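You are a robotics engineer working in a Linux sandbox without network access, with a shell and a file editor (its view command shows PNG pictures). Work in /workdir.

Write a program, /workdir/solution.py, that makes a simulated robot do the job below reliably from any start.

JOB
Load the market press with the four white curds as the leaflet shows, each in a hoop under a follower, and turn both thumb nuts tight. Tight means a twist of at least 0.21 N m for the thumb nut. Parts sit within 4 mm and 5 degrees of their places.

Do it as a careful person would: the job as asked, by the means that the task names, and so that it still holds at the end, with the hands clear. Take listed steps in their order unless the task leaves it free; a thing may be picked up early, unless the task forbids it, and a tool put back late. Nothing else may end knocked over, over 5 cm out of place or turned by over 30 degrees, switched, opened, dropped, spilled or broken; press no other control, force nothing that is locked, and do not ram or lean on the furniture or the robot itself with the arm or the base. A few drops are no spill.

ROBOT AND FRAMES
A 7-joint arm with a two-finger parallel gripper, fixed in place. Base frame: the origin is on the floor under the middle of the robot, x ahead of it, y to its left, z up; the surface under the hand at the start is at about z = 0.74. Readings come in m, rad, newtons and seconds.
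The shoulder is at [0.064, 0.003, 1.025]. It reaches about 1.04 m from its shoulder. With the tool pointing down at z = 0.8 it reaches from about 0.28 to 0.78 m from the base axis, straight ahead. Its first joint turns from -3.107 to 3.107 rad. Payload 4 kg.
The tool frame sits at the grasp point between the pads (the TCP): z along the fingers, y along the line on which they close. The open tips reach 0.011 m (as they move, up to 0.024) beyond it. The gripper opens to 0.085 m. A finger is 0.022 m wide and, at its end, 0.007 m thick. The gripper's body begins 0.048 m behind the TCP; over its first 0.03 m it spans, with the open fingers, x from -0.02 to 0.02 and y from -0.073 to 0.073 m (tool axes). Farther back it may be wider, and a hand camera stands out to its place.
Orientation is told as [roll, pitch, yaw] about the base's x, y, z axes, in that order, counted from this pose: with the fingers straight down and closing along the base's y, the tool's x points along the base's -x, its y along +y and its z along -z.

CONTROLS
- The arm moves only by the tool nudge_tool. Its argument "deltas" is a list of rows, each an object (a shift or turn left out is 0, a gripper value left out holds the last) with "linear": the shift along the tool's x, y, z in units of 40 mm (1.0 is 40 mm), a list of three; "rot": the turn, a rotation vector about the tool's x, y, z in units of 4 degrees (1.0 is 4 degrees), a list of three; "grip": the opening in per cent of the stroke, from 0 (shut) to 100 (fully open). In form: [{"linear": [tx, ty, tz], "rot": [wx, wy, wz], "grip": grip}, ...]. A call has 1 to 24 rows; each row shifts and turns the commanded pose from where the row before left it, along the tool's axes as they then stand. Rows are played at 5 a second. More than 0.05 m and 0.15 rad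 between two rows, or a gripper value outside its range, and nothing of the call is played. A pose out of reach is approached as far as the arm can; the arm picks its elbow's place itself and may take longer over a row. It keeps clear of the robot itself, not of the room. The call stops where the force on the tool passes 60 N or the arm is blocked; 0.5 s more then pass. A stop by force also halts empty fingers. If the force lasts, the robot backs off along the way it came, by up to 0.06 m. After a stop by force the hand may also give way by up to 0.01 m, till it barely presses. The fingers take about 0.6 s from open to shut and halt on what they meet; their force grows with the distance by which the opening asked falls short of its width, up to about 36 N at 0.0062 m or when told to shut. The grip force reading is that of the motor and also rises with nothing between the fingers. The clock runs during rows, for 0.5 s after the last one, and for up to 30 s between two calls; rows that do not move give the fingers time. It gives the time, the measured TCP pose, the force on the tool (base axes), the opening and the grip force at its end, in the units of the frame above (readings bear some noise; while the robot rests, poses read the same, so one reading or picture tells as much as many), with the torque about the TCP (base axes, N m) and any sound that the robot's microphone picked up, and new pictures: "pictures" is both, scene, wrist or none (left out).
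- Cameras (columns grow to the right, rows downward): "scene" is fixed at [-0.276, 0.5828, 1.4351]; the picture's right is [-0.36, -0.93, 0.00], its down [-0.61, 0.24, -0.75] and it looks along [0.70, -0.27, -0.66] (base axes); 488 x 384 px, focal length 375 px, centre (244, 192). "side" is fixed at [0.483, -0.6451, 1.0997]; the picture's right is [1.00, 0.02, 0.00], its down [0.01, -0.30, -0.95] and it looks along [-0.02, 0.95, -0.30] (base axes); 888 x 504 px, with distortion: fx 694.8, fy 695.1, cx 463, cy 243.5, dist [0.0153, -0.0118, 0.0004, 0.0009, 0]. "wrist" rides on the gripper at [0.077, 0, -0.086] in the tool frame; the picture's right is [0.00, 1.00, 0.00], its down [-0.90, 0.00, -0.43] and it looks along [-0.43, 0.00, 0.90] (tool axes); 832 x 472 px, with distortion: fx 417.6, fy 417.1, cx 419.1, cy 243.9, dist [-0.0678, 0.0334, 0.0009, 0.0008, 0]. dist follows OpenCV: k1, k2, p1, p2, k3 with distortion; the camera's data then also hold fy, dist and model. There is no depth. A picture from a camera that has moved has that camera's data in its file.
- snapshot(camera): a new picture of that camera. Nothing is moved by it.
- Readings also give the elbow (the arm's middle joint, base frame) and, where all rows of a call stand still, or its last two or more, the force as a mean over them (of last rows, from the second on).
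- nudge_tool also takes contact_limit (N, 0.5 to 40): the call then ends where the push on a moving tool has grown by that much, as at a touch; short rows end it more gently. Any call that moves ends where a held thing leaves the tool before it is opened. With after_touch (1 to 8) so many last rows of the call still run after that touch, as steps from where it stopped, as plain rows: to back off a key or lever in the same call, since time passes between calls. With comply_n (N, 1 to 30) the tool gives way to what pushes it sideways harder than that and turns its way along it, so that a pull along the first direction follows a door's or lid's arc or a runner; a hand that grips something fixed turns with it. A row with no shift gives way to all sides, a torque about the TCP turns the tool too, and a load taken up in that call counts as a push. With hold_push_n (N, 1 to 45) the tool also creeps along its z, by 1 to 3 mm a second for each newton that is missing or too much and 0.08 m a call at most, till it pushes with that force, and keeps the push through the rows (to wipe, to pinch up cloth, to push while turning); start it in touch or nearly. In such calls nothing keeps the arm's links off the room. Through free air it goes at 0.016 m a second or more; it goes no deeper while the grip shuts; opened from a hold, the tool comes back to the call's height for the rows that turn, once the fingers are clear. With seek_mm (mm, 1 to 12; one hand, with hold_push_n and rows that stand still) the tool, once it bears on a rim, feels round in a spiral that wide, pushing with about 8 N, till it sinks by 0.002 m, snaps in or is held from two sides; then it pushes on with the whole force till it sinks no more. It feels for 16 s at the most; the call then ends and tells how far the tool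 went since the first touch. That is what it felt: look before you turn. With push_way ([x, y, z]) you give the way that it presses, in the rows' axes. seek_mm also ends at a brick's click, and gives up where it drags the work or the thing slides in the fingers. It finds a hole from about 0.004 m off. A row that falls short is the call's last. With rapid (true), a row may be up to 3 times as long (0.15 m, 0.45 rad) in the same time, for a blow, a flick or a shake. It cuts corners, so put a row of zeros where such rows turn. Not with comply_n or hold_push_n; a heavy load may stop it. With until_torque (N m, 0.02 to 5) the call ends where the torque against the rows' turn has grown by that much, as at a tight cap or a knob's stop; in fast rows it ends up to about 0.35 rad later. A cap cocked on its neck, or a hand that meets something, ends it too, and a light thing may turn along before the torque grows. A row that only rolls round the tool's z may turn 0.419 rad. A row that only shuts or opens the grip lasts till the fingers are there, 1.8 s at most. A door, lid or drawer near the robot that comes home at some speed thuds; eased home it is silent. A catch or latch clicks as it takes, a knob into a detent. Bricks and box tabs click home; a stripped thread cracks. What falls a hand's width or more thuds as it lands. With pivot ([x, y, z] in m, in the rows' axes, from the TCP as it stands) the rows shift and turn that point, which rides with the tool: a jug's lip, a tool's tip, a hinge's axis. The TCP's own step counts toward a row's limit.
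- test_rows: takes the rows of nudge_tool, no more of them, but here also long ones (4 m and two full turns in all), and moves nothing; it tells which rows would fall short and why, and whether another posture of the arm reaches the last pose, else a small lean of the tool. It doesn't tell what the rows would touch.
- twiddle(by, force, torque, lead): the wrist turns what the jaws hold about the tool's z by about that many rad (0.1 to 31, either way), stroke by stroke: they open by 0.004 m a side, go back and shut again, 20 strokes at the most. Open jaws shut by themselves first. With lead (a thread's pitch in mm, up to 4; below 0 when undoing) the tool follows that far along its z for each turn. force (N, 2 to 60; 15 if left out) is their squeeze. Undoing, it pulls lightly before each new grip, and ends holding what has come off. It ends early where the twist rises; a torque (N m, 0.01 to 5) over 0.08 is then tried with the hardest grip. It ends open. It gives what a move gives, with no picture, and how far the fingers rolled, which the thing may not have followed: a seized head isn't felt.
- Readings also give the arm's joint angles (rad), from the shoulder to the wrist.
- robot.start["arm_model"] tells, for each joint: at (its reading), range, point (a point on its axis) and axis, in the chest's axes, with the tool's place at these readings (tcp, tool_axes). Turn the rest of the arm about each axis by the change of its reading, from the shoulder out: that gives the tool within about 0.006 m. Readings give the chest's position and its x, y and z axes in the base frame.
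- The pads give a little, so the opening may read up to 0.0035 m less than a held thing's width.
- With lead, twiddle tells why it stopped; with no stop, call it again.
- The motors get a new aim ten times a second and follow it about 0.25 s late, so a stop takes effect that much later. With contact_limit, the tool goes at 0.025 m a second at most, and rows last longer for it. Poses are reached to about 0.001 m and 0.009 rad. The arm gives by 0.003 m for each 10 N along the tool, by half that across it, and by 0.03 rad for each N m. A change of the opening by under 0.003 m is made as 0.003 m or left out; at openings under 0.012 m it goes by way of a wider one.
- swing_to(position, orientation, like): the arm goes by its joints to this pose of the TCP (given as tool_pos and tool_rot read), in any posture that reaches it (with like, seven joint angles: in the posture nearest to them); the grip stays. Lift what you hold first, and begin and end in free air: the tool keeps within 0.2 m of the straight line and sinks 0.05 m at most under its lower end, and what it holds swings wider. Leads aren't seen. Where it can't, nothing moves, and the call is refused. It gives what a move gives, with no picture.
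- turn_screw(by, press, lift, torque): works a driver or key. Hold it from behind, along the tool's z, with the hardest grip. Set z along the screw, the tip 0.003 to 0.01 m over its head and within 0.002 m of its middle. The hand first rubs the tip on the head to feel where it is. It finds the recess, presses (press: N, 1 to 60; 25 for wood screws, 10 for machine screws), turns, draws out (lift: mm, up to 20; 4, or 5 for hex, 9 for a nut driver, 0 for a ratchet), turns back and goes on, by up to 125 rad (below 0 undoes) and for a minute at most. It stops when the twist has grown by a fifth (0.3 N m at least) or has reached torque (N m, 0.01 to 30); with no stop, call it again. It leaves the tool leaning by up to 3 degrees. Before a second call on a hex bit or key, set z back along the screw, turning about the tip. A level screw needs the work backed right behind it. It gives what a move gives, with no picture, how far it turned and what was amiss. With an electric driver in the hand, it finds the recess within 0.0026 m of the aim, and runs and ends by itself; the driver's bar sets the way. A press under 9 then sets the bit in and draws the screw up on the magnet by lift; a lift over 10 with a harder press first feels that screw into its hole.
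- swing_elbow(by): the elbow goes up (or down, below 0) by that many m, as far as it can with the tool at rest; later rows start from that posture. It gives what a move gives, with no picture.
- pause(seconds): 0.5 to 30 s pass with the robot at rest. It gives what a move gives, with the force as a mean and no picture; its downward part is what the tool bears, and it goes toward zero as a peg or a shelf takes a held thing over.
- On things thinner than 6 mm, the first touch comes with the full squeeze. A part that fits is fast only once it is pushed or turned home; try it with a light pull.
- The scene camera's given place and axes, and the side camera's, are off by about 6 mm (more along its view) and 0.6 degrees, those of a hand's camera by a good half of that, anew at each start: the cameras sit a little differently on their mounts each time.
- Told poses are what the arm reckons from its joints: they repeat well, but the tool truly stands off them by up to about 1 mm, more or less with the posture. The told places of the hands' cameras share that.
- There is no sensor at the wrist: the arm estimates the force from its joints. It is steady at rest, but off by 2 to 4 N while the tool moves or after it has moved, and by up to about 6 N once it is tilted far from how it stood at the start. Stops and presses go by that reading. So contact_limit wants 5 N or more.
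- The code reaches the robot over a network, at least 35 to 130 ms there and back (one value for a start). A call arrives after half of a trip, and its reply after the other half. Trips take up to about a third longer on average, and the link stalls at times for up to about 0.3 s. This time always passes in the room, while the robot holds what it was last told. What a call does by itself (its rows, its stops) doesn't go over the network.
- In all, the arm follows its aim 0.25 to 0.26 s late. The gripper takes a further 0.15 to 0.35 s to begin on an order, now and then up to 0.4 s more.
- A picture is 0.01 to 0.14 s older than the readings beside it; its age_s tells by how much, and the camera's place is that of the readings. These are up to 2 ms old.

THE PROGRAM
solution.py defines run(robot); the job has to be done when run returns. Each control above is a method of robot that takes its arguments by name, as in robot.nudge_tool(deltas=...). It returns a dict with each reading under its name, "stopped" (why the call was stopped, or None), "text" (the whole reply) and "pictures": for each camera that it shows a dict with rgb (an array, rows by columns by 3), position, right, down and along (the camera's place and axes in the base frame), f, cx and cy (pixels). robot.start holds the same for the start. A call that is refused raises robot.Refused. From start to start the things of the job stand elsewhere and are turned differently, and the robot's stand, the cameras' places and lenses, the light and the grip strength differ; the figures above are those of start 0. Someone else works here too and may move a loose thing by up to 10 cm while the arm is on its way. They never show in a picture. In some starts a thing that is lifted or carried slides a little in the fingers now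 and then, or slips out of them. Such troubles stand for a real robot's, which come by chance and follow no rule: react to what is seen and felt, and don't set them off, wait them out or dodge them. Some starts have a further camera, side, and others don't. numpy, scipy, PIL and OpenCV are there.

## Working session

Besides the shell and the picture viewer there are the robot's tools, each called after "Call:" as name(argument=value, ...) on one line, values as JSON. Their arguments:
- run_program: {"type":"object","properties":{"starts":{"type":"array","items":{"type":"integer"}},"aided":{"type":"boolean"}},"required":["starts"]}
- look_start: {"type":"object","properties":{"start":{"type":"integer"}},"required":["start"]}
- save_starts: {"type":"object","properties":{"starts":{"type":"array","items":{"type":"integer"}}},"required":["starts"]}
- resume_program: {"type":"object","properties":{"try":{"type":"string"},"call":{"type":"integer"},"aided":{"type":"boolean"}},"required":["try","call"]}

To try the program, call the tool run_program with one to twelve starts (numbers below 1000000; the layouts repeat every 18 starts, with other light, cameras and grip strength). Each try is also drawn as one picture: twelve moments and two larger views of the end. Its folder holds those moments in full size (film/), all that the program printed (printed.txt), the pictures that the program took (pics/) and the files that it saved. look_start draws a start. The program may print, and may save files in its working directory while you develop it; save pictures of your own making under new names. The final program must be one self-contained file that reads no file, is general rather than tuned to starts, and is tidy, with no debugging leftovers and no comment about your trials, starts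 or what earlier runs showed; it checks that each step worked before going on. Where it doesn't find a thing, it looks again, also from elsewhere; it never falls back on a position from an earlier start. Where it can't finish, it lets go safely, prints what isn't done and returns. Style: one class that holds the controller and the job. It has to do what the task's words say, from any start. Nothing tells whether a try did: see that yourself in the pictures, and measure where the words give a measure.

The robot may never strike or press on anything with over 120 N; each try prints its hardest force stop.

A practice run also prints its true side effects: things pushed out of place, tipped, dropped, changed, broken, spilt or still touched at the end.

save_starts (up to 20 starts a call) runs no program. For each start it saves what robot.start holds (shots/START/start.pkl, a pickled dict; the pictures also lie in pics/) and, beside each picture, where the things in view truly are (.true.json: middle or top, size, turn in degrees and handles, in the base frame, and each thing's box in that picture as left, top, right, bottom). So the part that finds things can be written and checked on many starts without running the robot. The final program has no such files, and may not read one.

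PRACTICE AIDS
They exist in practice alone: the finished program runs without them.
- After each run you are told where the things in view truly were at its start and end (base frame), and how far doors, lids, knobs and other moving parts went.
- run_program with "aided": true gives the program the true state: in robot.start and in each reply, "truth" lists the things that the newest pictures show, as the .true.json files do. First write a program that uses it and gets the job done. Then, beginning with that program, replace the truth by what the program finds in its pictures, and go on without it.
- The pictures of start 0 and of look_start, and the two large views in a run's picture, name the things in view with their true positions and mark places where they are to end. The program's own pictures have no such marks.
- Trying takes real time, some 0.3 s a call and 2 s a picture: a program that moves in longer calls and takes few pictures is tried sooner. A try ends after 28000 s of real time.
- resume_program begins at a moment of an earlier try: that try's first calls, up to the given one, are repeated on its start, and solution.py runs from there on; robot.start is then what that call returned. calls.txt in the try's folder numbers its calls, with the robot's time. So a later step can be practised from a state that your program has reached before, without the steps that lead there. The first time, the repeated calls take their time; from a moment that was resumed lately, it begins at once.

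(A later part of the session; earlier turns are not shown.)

```bash
cd /workdir && cat src/60_job.py
```

```text
# ---------------------------------------------------------------- the job

class MarketPress:
    """Moves the arm, keeps track of the things on the table, and builds the press step by step.

    A step that goes wrong raises RuntimeError; the hand then gets clear and the step is tried anew.
    """

    def __init__(self, robot):
        self.robot, self.arm = robot, measure_arm(robot.start)
        self.camera = Record(correction=(np.zeros(3), np.eye(3)), table=np.ones(3), margin=41)
        self.steps, self.built, self.loose = leaflet_steps(), [], []
        self.stand = self.leaflet = self.held = None
        self.taken, self.catches, self.grip_rate = False, 0, 4000.0
        self.overview, self.vantages = [], itertools.cycle(VANTAGES)
        self.note(robot.start)
        self.aim = self.pose

    # ------------------------------------------------------------ moving and looking

    def note(self, reply):
        self.reply, self.gap = reply, reply["finger_gap"]
        self.pose = np.array(reply["tool_pos"]), Rotation.from_euler("xyz", reply["tool_rot"]).as_matrix() @ TOOL_DOWN

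    def follow(self, poses, **options):
        """Goes through the poses and tells whether the last one was reached."""
        for first in range(0, len(poses), 24):
            rows = []
            for pose in poses[first:first + 24]:
                shift, turn = compose(invert(self.aim), pose)
                rows.append({"linear": (shift / 0.04).tolist(), "rot": (np.degrees(spin_of(turn)) / 4).tolist()})
                self.aim = pose
            self.note(self.robot.nudge_tool(deltas=rows, **options))
            astray = (np.linalg.norm(self.pose[0] - self.aim[0]) > 0.008
                      or np.linalg.norm(spin_of(self.pose[1] @ self.aim[1].T)) > 0.05)
            if self.reply["stopped"] or astray:
                self.say("halt", self.reply["stopped"], self.change(self.pose, self.aim), self.reply["ft_force"], self.gap)  #D
                self.aim = self.pose
                if self.held and "left the tool" in (self.reply["stopped"] or ""):
                    raise RuntimeError(f"the {self.held.shape.name} slipped in the fingers")
                return False
        return True

    def move(self, poses, **options):
        if not self.follow(poses, **options):
            raise RuntimeError(f"the arm did not get through ({self.reply['stopped'] or 'out of reach'})")

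    def feel(self, goal, step=0.005, limit=8):
        """Goes straight to the goal, slowly, and stops at a touch; tells whether the way was free."""
        return self.follow(straight(self.aim, goal, step), contact_limit=limit)

    def grip(self, opening, rest=2):
        """Sets the opening, rests for so many rows, and learns how the squeeze grows with the opening asked."""
        self.note(self.robot.nudge_tool(deltas=[{"grip": float(np.clip(100 * opening / STROKE, 0, 100))}] + [{}] * rest))
        self.say("grip", round(opening, 4), self.gap, self.reply["grasp_force"])  #D
        if 5 < self.reply["grasp_force"] < 20 and self.gap - opening > 0.002:
            self.grip_rate = self.reply["grasp_force"] / (self.gap - opening)

    def swing(self, goal):
        """Goes to the goal by the joints, which also brings the elbow up; tells whether there was a way."""
        turn = Rotation.from_matrix(goal[1] @ TOOL_DOWN).as_euler("xyz")
        try:
            self.note(self.robot.swing_to(position=goal[0].tolist(), orientation=turn.tolist(),
                                          like=posture(self.arm, goal).tolist()))
        except self.robot.Refused:
            self.say("swing refused")  #D
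            return False
        self.aim = self.pose
        return True

    def roll(self, angle, step=0.22, **options):
        """Rolls the hand clockwise, as seen from above."""
        count = int(abs(angle) / step) + 1
        self.move([(self.aim[0], self.aim[1] @ spin(angle * share * UP)) for share in np.arange(1, count + 1) / count],
                  **options)

    def travel(self, goal):
        """Goes up, over everything, and down to the goal."""
        points = skins([thing for thing in (self.stand, self.leaflet) if thing]) if self.stand else np.zeros((0, 3))
        for height in SAFE_HEIGHT + np.array([0, 0.03, 0.06, 0.1]):
            start, end = raised(self.arm, self.aim, height), raised(self.arm, goal, height)
            cruise = arc(self.arm, start, end)
            if min(self.room(tool, points) for tool in cruise) > 0.02:
                break
        self.move(straight(self.aim, start) + cruise + straight(end, goal))

    def room(self, tool, points):
        """How near the hand and what it holds come to the points."""
        room = distance(tool, hand_boxes(self.gap), points)
        if self.held:
            half = self.held.shape.half
            room = min(room, distance(compose(tool, self.held.grip), np.array([[-half, half]]), points))
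        return room

    def snap(self):
        self.note(self.robot.pause(seconds=0.5))
        return self.robot.snapshot(camera="wrist")["pictures"]["wrist"]

    def look(self):
        """A view from where the hand is; later moves count from the pose that it tells."""
        view = make_view(self.snap(), self.gap, self.camera)
        self.aim = view.tool
        return view

    def gaze(self, target, side, yaw=0.0, height=SAFE_HEIGHT):
        """A pose from which the camera sees the target clear of the fingers, so far to one side of the picture."""
        heading, radius = to_polar(self.arm, (target, TOOL_DOWN))[:2]
        for lean in np.arange(0, 0.8, 0.1):
            rot = from_polar(self.arm, [heading, radius, 0, yaw, 0, lean * np.sign(0.45 - radius)])[1]
            sight, eye = rot @ (-0.33, side, 1), rot @ CAMERA_PLACE
            pose = target - eye + sight * (height + eye[2] - target[2]) / sight[2], rot
            if leeway(self.arm, pose) > 0.1:
                break
        return raised(self.arm, pose, height)

    def look_from(self, pose):
        self.travel(pose)
        return self.look()

    # ------------------------------------------------------------ finding things

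    def overview_poses(self):
        """Poses that show the whole table between them; from one call to the next they differ."""
        aside, radius, lean = next(self.vantages)
        headings = [-0.6, 0.05, 0.7, 1.35][::1 if to_polar(self.arm, self.aim)[0] < 0.4 else -1]
        return [from_polar(self.arm, [heading + aside, radius, 1.17, 0, 0, lean]) for heading in headings]

    def survey(self):
        """Looks over the whole table and round the stand, and learns from it how the camera sits."""
        def views_from(poses):
            for pose in poses:
                self.travel(pose)
                shots.append((self.snap(), self.gap))
            return [make_view(*shot, self.camera) for shot in shots]

        shots, poses = [], self.overview_poses()
        self.move(straight(self.aim, shifted(self.aim, (1.1 - self.aim[0][2]) * UP)))
        if not any(self.swing(pose) for pose in poses):
            self.roll(self.reply["joint angles"][6])
        self.camera.table = table_colour(views_from(poses))
        stand = white_thing(views_from([]), STAND)
        self.camera.correction = camera_correction(
            views_from(self.gaze(stand.pose[0] + 0.08 * UP, 0, yaw, 1.1) for yaw in (-1.9, -0.6, 0.6, 1.9)))
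        self.camera.margin = 7
        self.overview = views_from([])
        self.stand, self.leaflet = stand, white_thing(self.overview, LEAFLET)
        self.check_stand(self.overview[4:])
        self.update(self.overview, self.stand.pose[0], 0.7)

    def check_stand(self, views):
        """Measures the stand anew by its rods and its tray. If it is gone, seeks it and raises RuntimeError."""
        pose, score = fit_stand([covered(view, self.built + self.in_hand(view)) for view in views], self.stand.pose)
        self.say("stand", self.change(pose, self.stand.pose), round(score, 2))  #D
        if score > 0.55:
            return self.shift_stand(pose)
        views = [self.look_from(pose) for pose in self.overview_poses()]
        pose, score = fit_stand(views, white_thing(views, STAND).pose)
        self.say("sought", self.change(pose, self.stand.pose), round(score, 2), round(support(views, STAND, self.stand.pose), 2))  #D
        if score > support(views, STAND, self.stand.pose) + 0.15:
            self.shift_stand(twin(STAND, pose, self.stand.pose[1]))
        raise RuntimeError("the stand had to be sought anew")

    def shift_stand(self, pose):
        """Takes this as the stand's pose; what is built on the stand goes along."""
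        change = compose(pose, invert(self.stand.pose))
        for thing in self.built + [self.stand]:
            thing.pose = compose(change, thing.pose)

    def in_hand(self, view):
        return [Record(shape=self.held.shape, pose=compose(view.tool, self.held.grip))] if self.held else []

    def update(self, views, middle, radius):
        """Replaces what is known of the loose parts within radius of middle by what the views show."""
        found = [thing for thing in scan(views, middle, radius)
                 if not any(overlap(part, thing) for part in self.built)]
        for thing in found:
            thing.tried = sum((other.tried for other in self.loose if apart(other.pose, thing.pose)[0] < 0.01), [])
        self.loose = found + [thing for thing in self.loose if np.linalg.norm((thing.pose[0] - middle)[:2]) > radius - 0.01
                              and not any(overlap(other, thing) for other in found)]
        self.show(found)  #D

    def obstacles(self, besides=None):
        return skins([thing for thing in self.loose + self.built + [self.stand, self.leaflet] if thing is not besides])

    def look_round(self):
        """Looks over the whole table anew."""
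        self.update([self.look_from(pose) for pose in self.overview_poses()], self.stand.pose[0], 0.7)

    def look_at(self, target):
        """Two views of the target from above."""
        poses = sorted((self.gaze(target, side) for side in (-0.33, 0.33)),
                       key=lambda pose: np.linalg.norm(pose[0] - self.aim[0]))
        self.travel(poses[0])
        if abs(self.reply["joint angles"][2]) > 0.25 and not self.held:
            self.swing(poses[0])
        return [self.look(), self.look_from(poses[1])]

    def find(self, step):
        """The loose part that is easiest to use for this step as it lies now, and two views that show it."""
        def effort(thing):
            grasp = self.grasp_for(step, thing, self.overview, thing.tried)
            return (grasp.cost if grasp else 20) + 60 * max(0.7 - thing.score, 0) + 2 * len(thing.tried)

        for _ in range(5):
            known = [thing for thing in self.loose if thing.shape is step.shape]
            if not known:
                self.look_round()
                continue
            guess = (min(known, key=effort) if known[1:] else known[0]).pose[0]
            views = self.look_at(guess)
            self.update(views, guess, 0.15)
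            for thing in self.loose:
                if thing.shape is step.shape and np.linalg.norm(thing.pose[0] - guess) < 0.03:
                    return thing, views
        raise RuntimeError(f"no {step.shape.name} was found")

    # ------------------------------------------------------------ picking up

    def seat(self, step):
        """Where the step's part belongs, going by the part or the rods that guide it."""
        pose = compose(self.stand.pose, (step.place, np.eye(3)))
        if step.guide is None:
            return pose
        guide, aside = self.built[step.guide].pose, step.place - self.steps[step.guide].place
        along = guide[1][:, 0] * np.sign(guide[1][:, 0] @ pose[1][:, 0])
        return np.r_[(guide[0] + aside[0] * along)[:2], pose[0][2]], pose[1]

    def release_for(self, step, hold, besides=None):
        return plan_release(self.arm, step.shape, hold, self.seat(step), TABLE + step.mouth, self.obstacles(besides))

    def grasp_for(self, step, thing, views, failed):
        """The best grasp, counting what it costs to put the part in place with it, or else to take it anew."""
        costs = {}

        def onward(hold):
            if id(hold) not in costs:
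                release = self.release_for(step, hold, thing)
                costs[id(hold)] = release.cost if release else 4.0
            return costs[id(hold)]

        return plan_grasp(self.arm, thing, self.obstacles(thing), floor_map(views, thing.pose[0]), onward, failed)

    def approach(self, step, thing, views):
        """Brings the open hand close to the thing and looks at it from there; gives the grasp."""
        shape, far, failed = thing.shape, views, thing.tried
        for agreement in (0.07, 0.09, 0.13):
            grasp = self.grasp_for(step, thing, far, failed)
            if grasp is None:
                raise RuntimeError(f"the hand does not get at the {shape.name}")
            thing.tried = failed + [grasp.tool]
            self.say("grasp", shape.name, round(grasp.cost, 2), round(grasp.room, 4), grasp.opening, to_polar(self.arm, grasp.tool), grasp.hold[0], spin_of(TOOL_DOWN @ grasp.hold[1]))  #D
            self.travel(grasp.start)
            self.grip(grasp.opening)
            views = [self.look()] + views
            seen = identify(views, shape, thing.pose[0], yaw_of(thing.pose[1]), thing.pose)
            pose, planned = twin(shape, seen.pose, thing.pose[1]), thing.pose
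            self.say("close", self.change(pose, thing.pose), round(seen.score, 2), round(support(views[:1], shape, pose), 2))  #D
            if support(views[:1], shape, pose) < 0.45 or apart(pose, planned)[0] > 0.012:
                raise RuntimeError(f"the {shape.name} is not where it was")
            thing.pose = pose
            if apart(pose, planned)[1] < agreement:
                change = compose(pose, invert(planned))
                grasp.tool, grasp.start, grasp.frame = (compose(change, old)
                                                        for old in (grasp.tool, grasp.start, grasp.frame))
                return grasp
        raise RuntimeError(f"the {shape.name} could not be made out")

    def pick(self, step, thing, views):
        """Takes the thing, which the views show, and lifts it."""
        shape = step.shape
        grasp = self.approach(step, thing, views)
        self.move(straight(self.aim, grasp.start))
        if not self.feel(grasp.tool):
            raise RuntimeError(f"the hand met something on its way to the {shape.name}")
        view = self.look()
        pose = fit([view], shape, grasp.frame, (0.003, 0.003, 0.001, 0.02, 0.02, 0.02), (20, 12, 8, 5, 3, 3))
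        self.say("between", self.change(pose, grasp.frame), round(support([view], shape, pose), 2))  #D
        if support([view], shape, pose) < 0.4 or apart(pose, grasp.frame)[0] > 0.004:
            raise RuntimeError(f"the {shape.name} is not between the fingers")
< truncated lines 282-327 >
...p

    # ------------------------------------------------------------ putting in place

    def check_guide(self, step, views):
        """Measures anew what the step's part has to find."""
        if step.guide is None:
            return self.check_stand(views)
        guide = self.built[step.guide]
        others = [thing for thing in self.built + [self.stand] if thing is not guide]
        views = [covered(view, others + self.in_hand(view)) for view in views]
        model = PLANK_TOP if guide.shape is PLANK else guide.shape
        pose = fit(views, model, guide.pose, (0.003, 0.003, 0.0003, 0.003, 0.003, 0.015), (8, 5, 3, 3))
        score = support(views, model, pose)
        self.say("guide", self.change(pose, guide.pose), round(score, 2))  #D
        if score < 0.35:
            self.check_stand(self.look_at(self.stand.pose[0] + 0.1 * UP))
            raise RuntimeError(f"the {guide.shape.name} in the press is not where it was")
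        guide.pose = pose

    def line_up(self, step, release):
        """Brings the part just over its seat; gives the tool's pose for letting go."""
        shape = step.shape
        self.say("release", round(release.cost, 2), round(release.room, 4), round(release.drop, 4), to_polar(self.arm, release.tool))  #D
        if step.guide is None:
            over, ahead = shifted(release.tool, (SAFE_HEIGHT - release.tool[0][2]) * UP), 0.0 if shape is NUT else 0.04
            spots = [compose(over, (np.array([ahead, side, -0.02]), np.eye(3))) for side in (-0.12, 0.12)]
            views = [self.look_from(raised(self.arm, spot, SAFE_HEIGHT)) for spot in spots]
        else:
            views = self.look_at(self.seat(step)[0])
        for rise in (0.02, 0.008, 0.008, 0.008, 0.008):
            self.check_grip(views[-1])
            self.check_guide(step, views)
            tool = self.tool_for(step, release)
            bottom = self.seat(step)[0][2] + release.drop - shape.half[2] - HUB * (shape is NUT)
            hover = shifted(tool, (TABLE + step.mouth + rise - bottom) * UP)
            self.say("error", self.change(hover, self.aim))  #D
            if apart(hover, self.aim)[0] < 0.002 and apart(hover, self.aim)[1] < 0.03:
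                self.move(straight(self.aim, hover))
                return tool
            over = raised(self.arm, hover, self.aim[0][2])
            if rise > 0.01:
                self.travel(over)
            self.move(straight(self.aim, over) + straight(over, hover, 0.03))
            views.append(self.look())
        raise RuntimeError(f"the {shape.name} could not be lined up")

    def tool_for(self, step, release):
        """The tool pose, next to the planned one, that has the part as it is now held upright over its seat.

        A part that keeps catching is tried a little to one side and another.
        """
        seat = twin(step.shape, self.seat(step), release.tool[1] @ self.held.grip[1])
        aside = spin(2.4 * self.catches * UP)[:, 0] * (0.0008 if self.catches > 1 else 0)
        return compose(shifted(seat, release.drop * UP + aside), invert(self.held.grip))

    def let_go(self):
        """Opens the fingers a little and draws the hand up."""
        width, self.held = 2 * self.held.shape.half[1], None
        self.grip(width + 0.012)
        self.rise()

    def rise(self):
        """Draws the open hand up from round a part."""
        clear = shifted(self.aim, 0.02 * UP)
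        self.move(straight(self.aim, clear, 0.01) + straight(clear, raised(self.arm, clear, clear[0][2] + 0.02), 0.01))

    def put(self, step):
        """Lowers the held part onto its seat and lets go of it."""
        shape = step.shape
        release = self.release_for(step, invert(self.held.grip))
        if release is None:
            self.set_aside()
            raise RuntimeError(f"the {shape.name} had to be set down for a new hold")
        tool = self.line_up(step, release)
        free = self.feel(tool)
        self.say("lowered", free, self.change(self.pose, tool), self.reply["ft_force"])  #D
        view = self.look()
        self.check_grip(view, jolted=False)
        miss = compose(view.tool, self.held.grip)[0] - self.seat(step)[0] - release.drop * UP
        self.say("miss", miss * 1000)  #D
        if miss[2] > 0.0035:
            self.catches += 1
            raise RuntimeError(f"the {shape.name} caught on its way down")
        if not shape.is_round and np.linalg.norm(miss[:2]) > 0.0007:
            self.feel(shifted(self.aim, -miss * (1, 1, 0)))
        self.let_go()
        if not self.accept(step, [self.look(), self.look_from(raised(self.arm, self.aim, SAFE_HEIGHT))]):
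            raise RuntimeError(f"the {shape.name} does not sit in its place")

    def accept(self, step, views):
        """Counts the step as done if the views show its part in its place."""
        seat, inside = self.seat(step), step.shape is CURD
        model = CURD_TOP if inside else step.shape
        others = [thing for thing in self.built + [self.stand] if not (inside and thing is self.built[step.guide])]
        views = [covered(view, others) for view in views]
        pose = fit(views, model, seat, (0.005, 0.005, 0.003, 0.1, 0.1, 0.05), (8, 5, 3, 3))
        score, (shift, turn) = support(views, model, pose), apart(twin(model, pose, seat[1]), seat)
        self.say("placed", self.change(pose, seat), round(score, 2))  #D
        if score < (0.62 if inside else 0.48) or shift > 0.004 or turn > 0.085:
            return False
        self.built.append(Record(shape=step.shape, pose=(np.r_[pose[0][:2], seat[0][2]], seat[1])))
        self.taken, self.catches = False, 0
        return True

    def stray(self, step, views):
        """The step's part if it has come to rest on the press a little off its seat, else None."""
        seat, views = self.seat(step), [covered(view, self.built + [self.stand]) for view in views]
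        rises = np.arange(0.003, step.mouth - step.place[2] + step.shape.half[2] + 0.008, 0.008)
        best = max((refine(views, step.shape, shifted(seat, offset), (10, 7, 5, 3, 3))
                    for rise in rises for offset in ring(0.004, rise, 5)), key=lambda thing: thing.score)
        self.say("stray", self.change(best.pose, seat), round(best.score, 2))  #D
        return best if best.score > 0.6 else None

    def set_aside(self):
        """Stands the held part upright on a free spot of the table, or else where it was taken from."""
        shape, points, best = self.held.shape, self.obstacles(), None
        for seat in free_spots(self.overview, shape, points, self.aim[0]) + [self.held.origin]:
            release = plan_release(self.arm, shape, invert(self.held.grip), seat, None, points)
            if release and (best is None or release.cost < best.cost):
                best, place = release, seat
            if best and best.cost < 0.5:
                break
        if best is None:
            raise RuntimeError(f"there is no room to set the {shape.name} down")
        self.travel(shifted(best.tool, 0.04 * UP))
        self.feel(best.tool)
        self.let_go()
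        self.loose.append(Record(shape=shape, pose=place, score=1.0, tried=[]))
        self.taken = False

    # ------------------------------------------------------------ the thumb nuts

    def round_nut(self, nut, yaw):
        """The tool's pose on the nut's axis, with the fingertips beside its head."""
        polar = to_polar(self.arm, (nut.pose[0] + NUT_HOLD * UP, TOOL_DOWN))
        return from_polar(self.arm, [*polar[:3], yaw, 0, 0])

    def centre_on(self, nut):
        """Measures the nut from two sides and brings the open hand round it, ready for a stroke."""
        tool = self.round_nut(nut, 0.2)
        if abs(self.reply["joint angles"][2]) > 0.6:
            self.travel(raised(self.arm, tool, SAFE_HEIGHT + 0.04))
            self.swing(self.aim)
        if apart(self.aim, tool)[0] < 0.01:
            self.move(arc(self.arm, self.aim, tool))
        else:
            self.travel(shifted(tool, 0.022 * UP))
            self.grip(NUT_OPEN)
            if not self.feel(tool):
                raise RuntimeError("the hand met something on its way to the thumb nut")
        views = [self.look()]
        self.move(arc(self.arm, self.aim, self.round_nut(nut, SWEEP / 2)))
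        views.append(self.look())
        pose = fit(views, NUT, nut.pose, (0.003, 0.003, 0.005, 0.003, 0.003, 0.01), (20, 12, 8, 5, 3, 3))
        self.say("nut", pose[0] * 1000, self.change(pose, nut.pose), round(support(views, NUT, pose), 2), self.reply["joint angles"])  #D
        if support(views, NUT, pose) < 0.4:
            raise RuntimeError("the thumb nut is not on its rod")
        nut.pose = pose
        tool = self.round_nut(nut, SWEEP / 2)
        for _ in range(2):
            self.say("centre", self.change(self.aim, tool))  #D
            if np.linalg.norm((self.aim[0] - tool[0])[:2]) < 0.0007:
                break
            self.move(straight(self.aim, tool))
            self.look()

    def pinch_nut(self, force):
        self.grip(2 * NUT.half[1] - 0.0015 - force / self.grip_rate)
        if not self.gripping(NUT) or self.reply["grasp_force"] < 3:
            raise RuntimeError("the fingers did not shut on the thumb nut")

    def run_down(self, nut):
        """Starts a nut on its thread and turns it down until it is just short of the bar."""
        bar = next(part for part in self.built if part.shape is BAR)
        lowest = bar.pose[0][2] + BAR.half[2] + HUB + NUT.half[2] + 0.0005
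        loose = TABLE + self.steps[-1].place[2] - 0.0015
        for _ in range(8):
            self.centre_on(nut)
            height = nut.pose[0][2]
            left = 2 * np.pi * (height - lowest) / PITCH
            strokes = min(int(np.ceil(left / SWEEP)), 4)
            for stroke in range(strokes):
                if stroke:
                    self.roll(-min(left / strokes, SWEEP))
                pressed = height > loose and stroke == 0
                self.pinch_nut(20 if pressed else 12)
                self.roll(min(left / strokes, SWEEP), **({"step": 0.14, "hold_push_n": 5} if pressed else {}))
                self.grip(NUT_OPEN)
            if left < 4 * SWEEP:
                return self.rise()
        raise RuntimeError("the thumb nut does not go down its thread")

    def twist(self, nut):
        """Turns a nut on with a firm grip, an eighth of a turn at a time; tells for each whether the nut stayed.

        A nut stays only when it is so tight that the fingers slip over its corners, which takes some 0.4 N m.
        """
        self.centre_on(nut)
        self.pinch_nut(FIRM)
        angle, stayed = head_angle(self.look(), nut.pose), []
        while len(stayed) < 5 and stayed[-2:] != [True, True]:
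            self.roll(np.pi / 4)
            before, angle = angle, head_angle(self.look(), nut.pose)
            stayed.append(abs(wrap(12 * (angle - before))) < 12 * 0.1)
            self.say("turned", np.round(np.degrees(before - angle) % 30, 1), self.reply["ft_torque"][2], self.gap, self.reply["grasp_force"])  #D
        self.grip(NUT_OPEN)
        self.rise()
        return stayed

    def tighten(self):
        """Runs both nuts down, then tightens them in turns, so that the bar stays level, until both stay tight."""
        nuts, tight = self.built[-2:], 0
        for nut in nuts[::-1]:
            self.insist(3, self.run_down, nut)
        for nut in nuts * 10:
            stayed = self.insist(3, self.twist, nut)
            tight = tight + 1 if all(stayed[-2:]) else 0
            if tight >= (3 if all(stayed) else 5):
                return
        raise RuntimeError("the thumb nuts keep turning")

    # ------------------------------------------------------------ the whole job

    def get_clear(self):
        """Takes the hand up from where a step broke off, with the part if it still has it."""
        if self.held:
            self.check_grip(self.look())
        elif self.aim[0][2] < SAFE_HEIGHT - 0.03:
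            if len(self.built) == len(self.steps):
                self.grip(NUT_OPEN)
            self.move(straight(self.aim, shifted(self.aim, -0.05 * self.aim[1][:, 2]), 0.015))
        self.move(straight(self.aim, raised(self.arm, self.aim, SAFE_HEIGHT), 0.02))

    def insist(self, attempts, work, *arguments):
        """Does the work; after a mishap the hand gets clear and begins it anew."""
        for attempt in range(attempts):
            try:
                if attempt:
                    self.get_clear()
                return work(*arguments)
            except (RuntimeError, self.robot.Refused) as mishap:
                self.say("MISHAP", mishap)  #D
                if attempt == attempts - 1:
                    raise
                print(f"Trying again: {mishap}.")

    def build(self, step):
        """Gets one part into its place, also one that is in the hand already or has left it."""
        if self.taken and not self.held:
            views = self.look_at(self.seat(step)[0])
            if self.accept(step, views):
                return
            stray = self.stray(step, views)
            if stray:
                self.pick(step, stray, views)
            else:
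                self.look_round()
                self.taken = False
        if not self.held:
            self.pick(step, *self.find(step))
        self.put(step)

    def inspect(self):
        """Looks over the table a last time, which also takes the hand clear: no part may have left the press."""
        self.look_round()
        for thing in self.loose:
            if thing.score > 0.8:
                raise RuntimeError(f"a {thing.shape.name} lies outside the press")

    def withdraw(self):
        """Sets down what the hand holds and takes the hand up."""
        self.get_clear()
        if self.held:
            self.set_aside()
            self.get_clear()

    def run(self):
        tight = False
        try:
            if not self.stand:  #D
                self.insist(3, self.survey)  #D
            self.insist(3, self.survey)  #F
            for step in self.steps:  #F
            for step in self.steps[len(self.built):]:  #D
                self.mark()  #D
                self.insist(10, self.build, step)
            self.mark()  #D
            self.tighten()
            tight = True
            self.mark()  #D
            self.insist(2, self.inspect)
            print("The press is loaded and both thumb nuts are tight.")
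        except (RuntimeError, ValueError, self.robot.Refused) as reason:
            self.say("GAVE UP", traceback.format_exc())  #D
            left = [f"put in a {step.shape.name}" for step in self.steps[len(self.built):]]
            left += [] if tight else ["tighten the thumb nuts"]
            print(f"Stopped: {reason}. Not done: {', '.join(left) or 'pass the last check'}.")
            with contextlib.suppress(RuntimeError, self.robot.Refused):
                self.insist(3, self.withdraw)


def run(robot):
    MarketPress(robot).run()
```

```bash
cd /workdir && sed -n 278,332p src/60_job.py && cat src/00_head.py && cat src/50_plan.py
```

```text
        pose = fit([view], shape, grasp.frame, (0.003, 0.003, 0.001, 0.02, 0.02, 0.02), (20, 12, 8, 5, 3, 3))
        self.say("between", self.change(pose, grasp.frame), round(support([view], shape, pose), 2))  #D
        if support([view], shape, pose) < 0.4 or apart(pose, grasp.frame)[0] > 0.004:
            raise RuntimeError(f"the {shape.name} is not between the fingers")
        self.shut_on(shape)
        if not self.gripping(shape):
            self.grip(grasp.opening)
            raise RuntimeError(f"the fingers did not shut on the {shape.name}")
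        view = self.look()
        planned = shifted(compose(grasp.tool, invert(grasp.hold)), (pose[0] - grasp.frame[0]) * (1, 1, 0))
        slack = (0.003, 0.003, 0.00005 if shape.is_round else 0.001, 0.03, 0.03, 0.03)
        pose = fit([view], as_held(shape, self.gap), planned, slack, (12, 8, 5, 3, 3))
        self.say("shut", self.change(compose(invert(view.tool), pose), invert(grasp.hold)), round(support([view], as_held(shape, self.gap), pose), 2))  #D
        self.loose = [other for other in self.loose if other is not thing]
        self.held, self.taken = Record(shape=shape, grip=compose(invert(view.tool), pose), origin=pose), True
        self.move(straight(self.aim, shifted(self.aim, 0.05 * UP), 0.01))
        self.check_grip(self.look())

    def shut_on(self, shape):
        """Shuts the fingers on a part. A curd is first just touched, then taken with the least change of the opening."""
        if shape is not CURD:
            return self.grip(2 * shape.half[1] - shape.squeeze)
        self.grip(2 * shape.half[1] + 0.0001)
        for _ in range(3):
            self.grip(self.gap - shape.squeeze, rest=0)
            if self.mean_squeeze() > 0.5:
                return

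    def mean_squeeze(self):
        """The grip force as a mean of several readings, for a soft part is held with hardly more than their noise."""
        forces = []
        for _ in range(7):
            self.note(self.robot.nudge_tool(deltas=[{}]))
            forces.append(self.reply["grasp_force"])
        self.say("settled", self.gap, np.mean(forces[1:]))  #D
        return np.mean(forces[1:])

    def gripping(self, shape):
        """Whether the opening is that of fingers which hold such a part."""
        return -(0.009 if shape is CURD else min(0.6 * shape.squeeze, 0.0045)) < self.gap - 2 * shape.half[1] < 0.003

    def check_grip(self, view, jolted=True):
        """Measures how the part sits in the hand."""
        shape = self.held.shape
        grip, score = track(covered(view, self.built), as_held(shape, self.gap), self.held.grip, jolted)
        self.say("in hand", self.change(grip, self.held.grip), round(score, 2), grip[0] * 1000, self.gap, self.reply["grasp_force"])  #D
        if not self.gripping(shape) or shape is CURD and score < 0.6 and self.mean_squeeze() < 0.25:
            self.held = None
            raise RuntimeError(f"the {shape.name} slipped out of the fingers")
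        self.held.grip = grip

    # ------------------------------------------------------------ putting in place

    def check_guide(self, step, views):
        """Measures anew what the step's part has to find."""
"""Loads the market press as its leaflet shows and tightens both thumb nuts.

All lengths are in metres and all angles in radians. A pose is a pair (position, rotation matrix).
"""
import contextlib
import itertools
from types import SimpleNamespace as Record

import cv2
import numpy as np
from scipy.optimize import least_squares
from scipy.spatial.transform import Rotation

UP = np.array([0.0, 0.0, 1.0])
TOOL_DOWN = np.diag([-1.0, 1.0, -1.0])
STROKE = 0.085
CAMERA_PLACE, CAMERA_PITCH = np.array([0.0768, 0.0, -0.087]), np.radians(25.5)
SAFE_HEIGHT = 1.04
VANTAGES = (0.0, 0.48, -0.3), (0.3, 0.42, -0.1), (-0.3, 0.52, -0.45)
NUT_HOLD, NUT_OPEN = 0.018, 0.044
SWEEP = 4.0
FIRM = 25.0



# ---------------------------------------------------------------- choosing poses for the hand

def skins(things):
    return np.concatenate([carry(thing.pose, thing.shape.skin) for thing in things])


def near(points, place, radius):
    return points[np.linalg.norm(points[:, :2] - place[:2], axis=1) < radius]


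def distance(pose, boxes, points):
    """How near the points come to the boxes, which ride with the pose."""
    local = (points - pose[0]) @ pose[1]
    local = local[((local > boxes.min(axis=(0, 1)) - 0.05) & (local < boxes.max(axis=(0, 1)) + 0.05)).all(axis=1)]
    outside = np.maximum(np.maximum(boxes[:, :1] - local, local - boxes[:, 1:]), 0)
    return np.sqrt((outside ** 2).sum(axis=2).min(initial=0.05 ** 2))


def hand_corners(tool, gap):
    return carry(tool, np.concatenate([corners(box) for box in hand_boxes(gap)]))


def floor_map(views, middle):
    """A function that tells the height of the table or the board under points near middle."""
    cell, radius = 0.003, 0.2
    board = colour_plan(views, "board", level_grid(middle, radius, cell, BOARD)) > 0.5
    board = cv2.dilate(cv2.morphologyEx(board.astype(np.uint8), cv2.MORPH_OPEN, np.ones((3, 3))), np.ones((3, 3)))

    def height(points):
        column, row = np.clip(np.round((points[:, :2] - middle[:2] + radius) / cell).astype(int), 0, len(board) - 1).T
        return np.where(board[row, column], BOARD, TABLE)

    return height


def turns(shape):
    """The turns about its upright axis that leave a part as it is."""
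    return [(np.zeros(3), spin(yaw * UP)) for yaw in np.arange(0, 2 * np.pi, np.pi / (18 if shape.is_round else 1))]


def holds(shape):
    """Ways to hold an upright part: what each costs, and the tool's pose in the part's frame with the fingers shut
    and with the fingers open. An open hand may be rolled a little, for the part comes round as the fingers shut.
    """
    found = []
    for pitch, roll, (far, offset), (shallow, depth) in itertools.product(
            np.radians([0, 8, -8, 16, -16, 25, -25, 35, -35, 45, -45]), np.radians([0, 6, -6, 12, -12]),
            enumerate(shape.offsets), enumerate(shape.depths)):
        pad, rot = np.array([offset, 0, shape.half[2] - depth + 0.008]), TOOL_DOWN @ spin([0, pitch, 0])
        shut, rolled = ((pad - turn[:, 2] * (fingertip(2 * shape.half[1]) - 0.008), turn)
                        for turn in (rot, rot @ spin([roll, 0, 0])))
        scant = max(0.005 - depth + shape.half[1] * abs(roll), 0)
        found.append((2 * abs(pitch) + 8 * abs(roll) + 0.6 * far + 0.5 * shallow + 1000 * scant, shut, rolled))
    return sorted(found, key=lambda hold: hold[0])


def awkwardness(arm, tools):
    """What it costs the arm to pass through these tool poses; infinite if it cannot."""
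    least = min(leeway(arm, tool) for tool in tools)
    return 3 * max(0.2 - least, 0) + 0.08 * abs(to_polar(arm, tools[0])[3]) if least > 0 else np.inf


def raised(arm, tool, height):
    """The pose lifted to at least this height, and drawn in or out as far as the arm needs."""
    polar, before = to_polar(arm, tool), leeway(arm, tool)
    polar[2] = max(polar[2], height)
    for _ in range(30):
        if leeway(arm, from_polar(arm, polar)) > (min(0.05, before - 0.001) if before > 0 else 0.05):
            break
        polar[1] += 0.01 * np.sign(0.45 - polar[1])
        polar[4:] *= 0.98
    return from_polar(arm, polar)


def free_spots(views, shape, points, start):
    """Upright poses of a part on bare table and clear of the points, those nearest to start first."""
    cell, found = 0.01, []
    grid = level_grid(np.array([0.35, 0.05]), 0.7, cell, TABLE)
    bare = (colour_plan(views, "wood", grid) > 0.6).astype(np.uint8)
    column, row = np.clip(np.round((points[:, :2] - grid[0, 0, :2]) / cell).astype(int), 0, len(bare) - 1).T
    bare[row, column] = 0
    room = cv2.distanceTransform(bare, cv2.DIST_L2, 5) * cell
    spots = grid[np.abs(np.linalg.norm(grid[..., :2], axis=-1) - 0.56) < 0.16] - shape.skin[:, 2].min() * UP
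    for yaw in np.arange(1 if shape.is_round else 12) * np.pi / 12:
        rot = spin(yaw * UP)
        spine = np.outer(np.linspace(-1, 1, 9), rot[:, 0]) * (shape.half[0] - shape.half[1])
        clear = sample(room, (spots[:, None] + spine - grid[0, 0])[..., :2] / cell).min(axis=1) > shape.half[1] + 0.025
        found += [(spot, rot) for spot in spots[clear]]
    return sorted(found, key=lambda pose: np.linalg.norm(pose[0] - start))[::len(found) // 60 + 1]


def plan_release(arm, shape, hold, seat, mouth, points):
    """The best tool pose in which to let go of a part that is to sit at seat, or None.

    The part comes straight down from above the height mouth, which is None on the bare table.
    If it goes into a hoop, it is let go just so high that the fingers stay clear of the rim.
    """
    best, boxes, points = None, hand_boxes(2 * shape.half[1] + 0.012), near(points, seat[0], 0.35)
    lowest = hand_corners(compose(seat, hold), 2 * shape.half[1] - 0.004)[:, 2].min()
    drop, depth = 0.0007, mouth - seat[0][2] + shape.half[2] if mouth else 0.02
    if mouth and shape in (CURD, FOLLOWER):
        drop = max(drop, mouth + 0.003 - lowest)
    if drop > max(depth - 0.006, 0.001) or lowest < TABLE + 0.0005:
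        return None
    if mouth and shape is NUT and tilt_of(hold[1] @ TOOL_DOWN) > 0.1:
        return None
    for turn in turns(shape):
        tool = shifted(compose(compose(seat, turn), hold), drop * UP)
        cost = awkwardness(arm, [tool, shifted(tool, (depth + 0.025) * UP)])
        if cost < (best.cost if best else np.inf):
            way = [shifted(tool, rise * UP) for rise in np.arange(0, SAFE_HEIGHT - tool[0][2], 0.02)]
            fingers, body = (min(distance(pose, part, points) for pose in way) for part in (boxes[:6], boxes[6:]))
            cost += 60 * max(0.005 - fingers, 0) + 60 * max(0.018 - body, 0)
            if fingers > 0.001 and body > 0.003 and cost < (best.cost if best else np.inf):
                best = Record(cost=cost, drop=drop, tool=tool, room=body)
    return best


def plan_grasp(arm, thing, points, floor, onward, failed):
    """The best way to pick a thing up, or None.

    onward tells what a hold costs at the other end. A hand turned as in one of the failed poses costs more.
    """
    shape, best, points = thing.shape, None, near(points, thing.pose[0], 0.3)
    width = 2 * shape.half[1]
    sides = [thing.pose] + [compose(thing.pose, (np.zeros(3), spin([np.pi, 0, 0])))] * (shape is not PLANK)
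    frames = [compose(side, turn) for side in sides if side[1][2, 2] > -0.3 for turn in turns(shape)]
    for base, hold, rolled in holds(shape):
        if best and base > best.cost:
            break
        options = []
        for frame in frames:
            tool = compose(frame, rolled)
            start = shifted(tool, -0.06 * tool[1][:, 2])
            if tool[1][2, 2] > -0.55:
                continue
            cost = base + 0.6 * abs(tool[1][2, 1]) + awkwardness(arm, [tool, start, shifted(tool, 0.05 * UP)])
            cost += 0.4 * sum(np.trace(tool[1].T @ other[1]) > 2.8 for other in failed)
            if cost < (best.cost if best else np.inf):
                options += grasp_options(cost, tool, start, frame, width, points, floor)
        extra = onward(hold) if options else np.inf
        for option in options:
            if option.cost + extra < (best.cost if best else np.inf):
                best = Record(**{**vars(option), "cost": option.cost + extra, "hold": hold})
    return best


def grasp_options(cost, tool, start, frame, width, points, floor):
    """The openings with which the hand fits round a thing in this pose."""
    tips = np.concatenate([hand_corners(tool, gap) for gap in (width, width + 0.015)])
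    if (tips[:, 2] - floor(tips)).min() < 0.0015:
        return []
    options = []
    for spare, penalty in ((0.024, 0.0), (0.015, 0.2), (0.009, 0.6)):
        boxes = hand_boxes(width + spare)
        boxes[:, 0, 2] -= 0.06
        room = distance(tool, boxes, points)
        if room > 0.001:
            options.append(Record(cost=cost + penalty + 60 * max(0.012 - room, 0), tool=tool, start=start,
                                  frame=frame, opening=width + spare, room=room))
        if room > 0.012:
            break
    return options
```

```bash
cd /workdir && cat src/10_geom.py src/30_shapes.py t_job.py
```

```text
# ---------------------------------------------------------------- geometry

def spin(vector):
    """Rotation matrix of a rotation vector."""
    return cv2.Rodrigues(np.asarray(vector, float))[0]


def spin_of(matrix):
    """Rotation vector of a rotation matrix."""
    return Rotation.from_matrix(matrix).as_rotvec()


def unit(vectors):
    return vectors / np.maximum(np.linalg.norm(vectors, axis=-1, keepdims=True), 1e-12)


def wrap(angle):
    return (angle + np.pi) % (2 * np.pi) - np.pi


def turn_between(a, b):
    """Rotation vector of the shortest turn from direction a to direction b."""
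    axis = np.cross(a, b)
    return unit(axis) * np.arctan2(np.linalg.norm(axis), np.dot(a, b))


def tilt_of(rot):
    return np.arccos(np.clip(rot[2, 2], -1, 1))


def yaw_of(rot):
    return np.arctan2(rot[1, 0], rot[0, 0])


def apart(a, b):
    """The distance and the angle between two poses."""
    return np.linalg.norm(a[0] - b[0]), np.linalg.norm(spin_of(a[1] @ b[1].T))


def compose(a, b):
    return a[0] + a[1] @ b[0], a[1] @ b[1]


def invert(pose):
    return -pose[1].T @ pose[0], pose[1].T


def shifted(pose, by):
    return pose[0] + by, pose[1]


def carry(pose, points):
    """Points of the pose's own frame in the outer frame."""
    return points @ pose[1].T + pose[0]


def straight(start, end, step=0.04, turn=0.13):
    """Evenly spaced poses that lead from start to end."""
    vector = spin_of(end[1] @ start[1].T)
    count = int(max(np.linalg.norm(end[0] - start[0]) / step, np.linalg.norm(vector) / turn)) + 1
    return [(start[0] + share * (end[0] - start[0]), spin(share * vector) @ start[1])
            for share in np.arange(1, count + 1) / count]


# ---------------------------------------------------------------- the arm

def measure_arm(start):
    """Shoulder, link lengths and joint ranges from the robot's own model."""
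    model = start["arm_model"]
    points = np.array(model["point"])
    shoulder = np.r_[points[0, :2], points[1, 2]]
    return Record(shoulder=shoulder + start["chest position"], range=np.array(model["range"]),
                  upper=np.linalg.norm(points[3] - shoulder), fore=np.linalg.norm(points[5] - points[3]),
                  hand=np.linalg.norm(model["tcp"] - points[5]))


def posture(arm, pose):
    """Joint angles with the elbow up, or None if the pose is beyond the arm's length."""
    wrist = pose[0] - arm.hand * pose[1][:, 2] - arm.shoulder
    span = np.linalg.norm(wrist)
    if not abs(arm.upper - arm.fore) < span < arm.upper + arm.fore:
        return None
    heading = np.arctan2(wrist[1], wrist[0])
    elbow = np.arccos((span ** 2 - arm.upper ** 2 - arm.fore ** 2) / (2 * arm.upper * arm.fore))
    lift = np.arccos(wrist[2] / span) - np.arctan2(arm.fore * np.sin(elbow), arm.upper + arm.fore * np.cos(elbow))
    rest = spin([0, -lift - elbow, 0]) @ spin(-heading * UP) @ pose[1]
    twist = np.arctan2(rest[1, 2], rest[0, 2])
    bend = np.arccos(np.clip(rest[2, 2], -1, 1))
    roll = np.arctan2(rest[2, 1], -rest[2, 0])
    return np.array([heading, lift, 0.0, elbow, -twist, bend, wrap(np.pi - roll)])


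def leeway(arm, pose):
    """How far the joints stay from their ends and from awkward postures; below 0 the pose is unfit."""
    q = posture(arm, pose)
    if q is None:
        return -1.0
    return min(max(q[3] - 0.3, (q[3] - 0.14) / 5), arm.range[3, 1] - 0.03 - q[3], 1.3 - abs(q[4]), q[5] - 0.1,
               arm.range[5, 1] - 0.08 - q[5], (arm.range[6, 1] - 0.3 - abs(q[6])) / 2)


def to_polar(arm, pose):
    """Heading, radius, height, the hand's yaw against the heading, and its lean in the heading's axes."""
    x, y = (pose[0] - arm.shoulder)[:2]
    heading = np.arctan2(y, x)
    local = spin(-heading * UP) @ pose[1]
    lean = turn_between(-UP, local[:, 2])
    level = spin(-lean) @ local
    return np.array([heading, np.hypot(x, y), pose[0][2], yaw_of(level), *lean[:2]])


def from_polar(arm, polar):
    heading, radius, height, yaw, lean_x, lean_y = polar
    about = spin(heading * UP)
    place = np.r_[arm.shoulder[:2], height] + radius * about[:, 0]
    return place, about @ spin([lean_x, lean_y, 0]) @ spin((yaw + np.pi) * UP) @ TOOL_DOWN


def arc(arm, start, end):
    """Poses from start to end round the robot, with the last joint kept off its ends."""
    a, b = to_polar(arm, start), to_polar(arm, end)
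    length = np.hypot(max(a[1], b[1]) * (b[0] - a[0]), np.linalg.norm(b[1:3] - a[1:3]))
    angle = np.hypot(b[0] - a[0] + b[3] - a[3], np.linalg.norm(b[4:] - a[4:])) + 0.5 * abs(b[0] - a[0])
    count = int(max(length / 0.04, angle / 0.13)) + 1
    return [from_polar(arm, a + (b - a) * share) for share in np.arange(1, count + 1) / count]



# ---------------------------------------------------------------- the things of the job

def ring(radius, height, count=36, x=0.0):
    angles = (np.arange(count) + 0.5) * 2 * np.pi / count
    return np.c_[x + radius * np.cos(angles), radius * np.sin(angles), np.full(count, height)]


def block(x, y, z):
    return corners([(-x, -y, -z), (x, y, z)])


def barrel(radius, height, end_radius, bevel):
    return np.concatenate([ring(r, side * z) for r, z in ((radius, height - bevel), (end_radius, height))
                           for side in (-1, 1)])


def lattice(half, step):
    """Points on the top and the bottom of a block."""
    spans = [np.linspace(-h, h, int(2 * h / step) + 2) for h in half[:2]]
    return np.array(list(itertools.product(*spans, (-half[2], half[2]))))


def marks(points, darker, face):
    """Edges inside a thing's outline: points, the way to the darker side, and the face that must be seen."""
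    points = np.array(points, float)
    return np.stack([points, np.broadcast_to(darker, points.shape), np.broadcast_to(face, points.shape)], axis=1)


def rim_marks(radius, height, count=36):
    """A top edge above a darker wall."""
    return marks(ring(radius, height, count), ring(1, 0, count), unit(ring(1, 0.02, count)))


def face_marks(radius, height, count=36, x=0.0):
    """A round face inside a darker bevel."""
    return marks(ring(radius, height, count, x), ring(1, 0, count), UP)


def hole_marks(radius, height, count=16, x=0.0):
    return marks(ring(radius, height, count, x), -ring(1, 0, count), UP)


def beam_marks(width, height):
    """The holes of a plank or bar, and its long top edges above their darker sides."""
    return [hole_marks(0.0055, height, x=side * ROD) for side in (-1, 1)] + [
        marks([(x, side * width, height) for x in np.linspace(-0.11, 0.11, 24)], (0, side, 0), (0, side, 0))
        for side in (-1, 1)]


def groove_marks(height):
    """The grooves of a plank's two drain discs."""
    found = []
    for middle, k, side in itertools.product((-SEAT, SEAT), range(-3, 4), (-1, 1)):
        y = 0.00555 * k
        half = np.sqrt(0.0212 ** 2 - y ** 2)
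        found.append(marks([(middle + x * half, y + side * 0.00065, height) for x in (-0.6, 0.6)], (0, -side, 0), UP))
        found.append(marks([(middle + side * half, y, height)], (-side, 0, 0), UP))
    return found


def both_ends(found):
    return found + [mark * (1, -1, -1) for mark in found]


def make_part(name, colour, body, edges, depths, squeeze, offsets=None):
    """A part: a convex body round its middle, the edges that show inside its outline, and how to hold it.

    The fingertips go down its sides by one of the depths and shut by squeeze further than its width.
    Long parts are held at one of the offsets from their middle.
    """
    half = np.full(3, np.linalg.norm(body[:, :2], axis=1).max())
    if offsets:
        half = body.max(axis=0)
        skin = lattice(half, 0.008)
    else:
        half[2] = body[:, 2].max()
        skin = np.concatenate([ring(half[0], z, 20) for z in np.linspace(-half[2], half[2], 5)]
                              + [ring(0.008, half[2], 3)])
    return Record(name=name, colour=colour, pieces=[body], marks=np.concatenate(edges), half=half, skin=skin,
                  is_round=not offsets, depths=depths, squeeze=squeeze, offsets=offsets or (0.0,))


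def top_of(part, edges):
    """A part that is known by these edges on its top alone, not by its outline."""
    return Record(**{**vars(part), "pieces": [], "colour": None, "marks": np.concatenate(edges)})


def make_stand():
    """The tray and its two rods; the origin is on the table."""
    rods = [np.r_[ring(0.004, 0.1, 16, x), ring(0.004, ROD_TOP - 0.001, 16, x), ring(0.003, ROD_TOP, 16, x)]
            for x in (-ROD, ROD)]
    sides = [(x, side * 0.059, 0.011) for x in np.linspace(-0.11, 0.11, 16) for side in (-1, 1)]
    ends = [(side * 0.134, y, 0.011) for y in np.linspace(-0.04, 0.04, 8) for side in (-1, 1)]
    edges = [marks(sides, np.sign(sides) * (0, 1, 0), UP), marks(ends, np.sign(ends) * (1, 0, 0), UP)]
    edges += [face_marks(0.003, ROD_TOP, 16, x) for x in (-ROD, ROD)]
    tray = lattice((0.14, 0.065, 0.02), 0.008)
    skin = [tray[(tray[:, 2] > 0) & (np.abs(tray[:, :2]) > (0.13, 0.055)).any(axis=1)]]
    skin += [ring(0.0045, z, 6, x) for x in (-ROD, ROD) for z in np.linspace(0.01, ROD_TOP, 22)]
    return Record(name="stand", colour=None, pieces=rods, marks=np.concatenate(edges), skin=np.concatenate(skin),
                  half=np.array([0.14, 0.065, ROD_TOP]), is_round=False)


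def make_leaflet():
    """The leaflet as an obstacle; the origin is under its lower edge, and it leans back along y."""
    sheet = lattice((0.225, 0.155, 0.012), 0.015) + (0, 0.15, 0)
    return Record(name="leaflet", skin=sheet @ spin([np.radians(61), 0, 0]).T, half=np.array([0.21, 0.15, 0.13]),
                  is_round=False)


TABLE, BOARD = 0.740, 0.750
ROD, SEAT, ROD_TOP, TRAY_FLOOR = 0.098, 0.042, 0.220, 0.009
DISC, HUB, LEAD_IN, PITCH = 0.006, 0.0045, 0.0075, 0.00125
PLANK = make_part("plank", None, block(0.115, 0.028, 0.007), beam_marks(0.028, 0.007) + groove_marks(0.007 + DISC),
                  (0.0115, 0.009, 0.006), 0.012, (0.023, 0.0, -0.03, 0.06, -0.06))
BAR = make_part("bar", "green", block(0.115, 0.014, 0.01), both_ends(beam_marks(0.014, 0.01)),
                (0.016, 0.012, 0.008), 0.012, (-0.027, 0.023, -0.06, 0.06))
HOOP = make_part("hoop", "white", barrel(0.028, 0.027, 0.028, 0.001),
                 both_ends([rim_marks(0.028, 0.027), hole_marks(0.025, 0.0258, 36)]), (0.026, 0.018), 0.004)
CURD = make_part("curd", "white", barrel(0.023, 0.019, 0.0204, 0.003), both_ends([rim_marks(0.0204, 0.019)]),
                 (0.02, 0.017, 0.013), 0.0027)
FOLLOWER = make_part("follower", "red", barrel(0.0235, 0.015, 0.0215, 0.002),
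                     both_ends([rim_marks(0.0235, 0.013), face_marks(0.0215, 0.015)]), (0.015, 0.011), 0.012)
NUT = make_part("thumb nut", "brass", barrel(0.015, 0.0055, 0.015, 0.001),
                both_ends([rim_marks(0.015, 0.0055, 24), hole_marks(0.004, 0.0055)]), (0.011, 0.008, 0.005), 0.012)
NUT.skin = np.r_[NUT.skin, ring(0.007, -0.0055 - HUB, 8)]
STAND, LEAFLET = make_stand(), make_leaflet()
PLANK_TOP = top_of(PLANK, [PLANK.marks] + [face_marks(0.022, 0.007 + DISC, 60, x) for x in (-SEAT, SEAT)])
CURD_TOP = top_of(CURD, [face_marks(0.0204, 0.019, 48)])
NUT_RIM = top_of(NUT, [face_marks(0.0147, 0.0055, 144)])


def as_held(shape, gap):
    """The part's shape between the fingers, where a curd is squashed along its y."""
    scale = np.array([1, min(gap / 0.046, 1) if shape is CURD else 1, 1])
    edges = shape.marks.copy()
    edges[:, 0] *= scale
    return Record(**{**vars(shape), "pieces": [shape.pieces[0] * scale], "marks": edges,
                     "colour": None if shape.is_round else shape.colour})


def twin(shape, pose, like):
    """Of the poses that look the same as this one, the one that is turned least from the rotation like."""
    axis = pose[1][:, 2] * (1 if pose[1][:, 2] @ like[:, 2] > 0 else -1)
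    rot = spin(turn_between(like[:, 2], axis)) @ like
    if not shape.is_round:
        rot = spin(turn_between(rot[:, 0], pose[1][:, 0] * (1 if pose[1][:, 0] @ rot[:, 0] > 0 else -1))) @ rot
    return pose[0], rot


def leaflet_steps():
    """The parts in the leaflet's order.

    Each step tells where the part's middle goes in the stand's frame, which earlier step's part
    guides it (None for the rods), and the height of the tip or rim that it has to find on its way down.
    """
    steps, floor = [], TRAY_FLOOR

    def add(shape, x, bottom, guide, mouth):
        steps.append(Record(shape=shape, place=np.array([x, 0, bottom + shape.half[2]]), guide=guide, mouth=mouth))
        return bottom + 2 * shape.half[2]

    for _ in range(2):
        plank = len(steps)
        face = add(PLANK, 0, floor, None, ROD_TOP)
        rim, _ = (add(HOOP, x, face, plank, face + DISC) for x in (-SEAT, SEAT))
        curds, _ = (add(CURD, x, face + DISC, plank + k, rim) for k, x in ((1, -SEAT), (2, SEAT)))
        floor, _ = (add(FOLLOWER, x, curds, plank + k, rim) for k, x in ((1, -SEAT), (2, SEAT)))
    add(BAR, 0, floor, None, ROD_TOP)
    for x in (-ROD, ROD):
        add(NUT, x, ROD_TOP - LEAD_IN + HUB, None, ROD_TOP)
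    return steps
"""offline job built from a saved picture's state"""
from tv import *
exec(''.join(l.replace('  #F','') for l in open('src/60_job.py') if not l.rstrip().endswith('#D') or 'self.say("stray"' in l))
def job_at(run,n,over=False):
    v=pic(run,n); j=MarketPress.__new__(MarketPress); s=int(run.split('start')[1])%18
    j.arm=measure_arm(pickle.load(open(f'shots/{s}/start.pkl','rb'))); j.steps=leaflet_steps(); j.catches=0
    j.built,j.loose,j.stand,j.leaflet,j.held,j.camera,j.aim,j.gap=v.built,v.loose,v.stand,v.leaflet,v.held,v.camera,v.tool,v.gap
    for t in j.loose: t.tried=[]
    j.say=lambda *a: print(*a); j.change=lambda a,b:'%s %s'%(np.round((a[0]-b[0])*1000,1),np.round(np.degrees(spin_of(a[1]@b[1].T)),1))
    if over: j.overview=[pic(run,k,v.camera) for k in range(8)]
    return j
```

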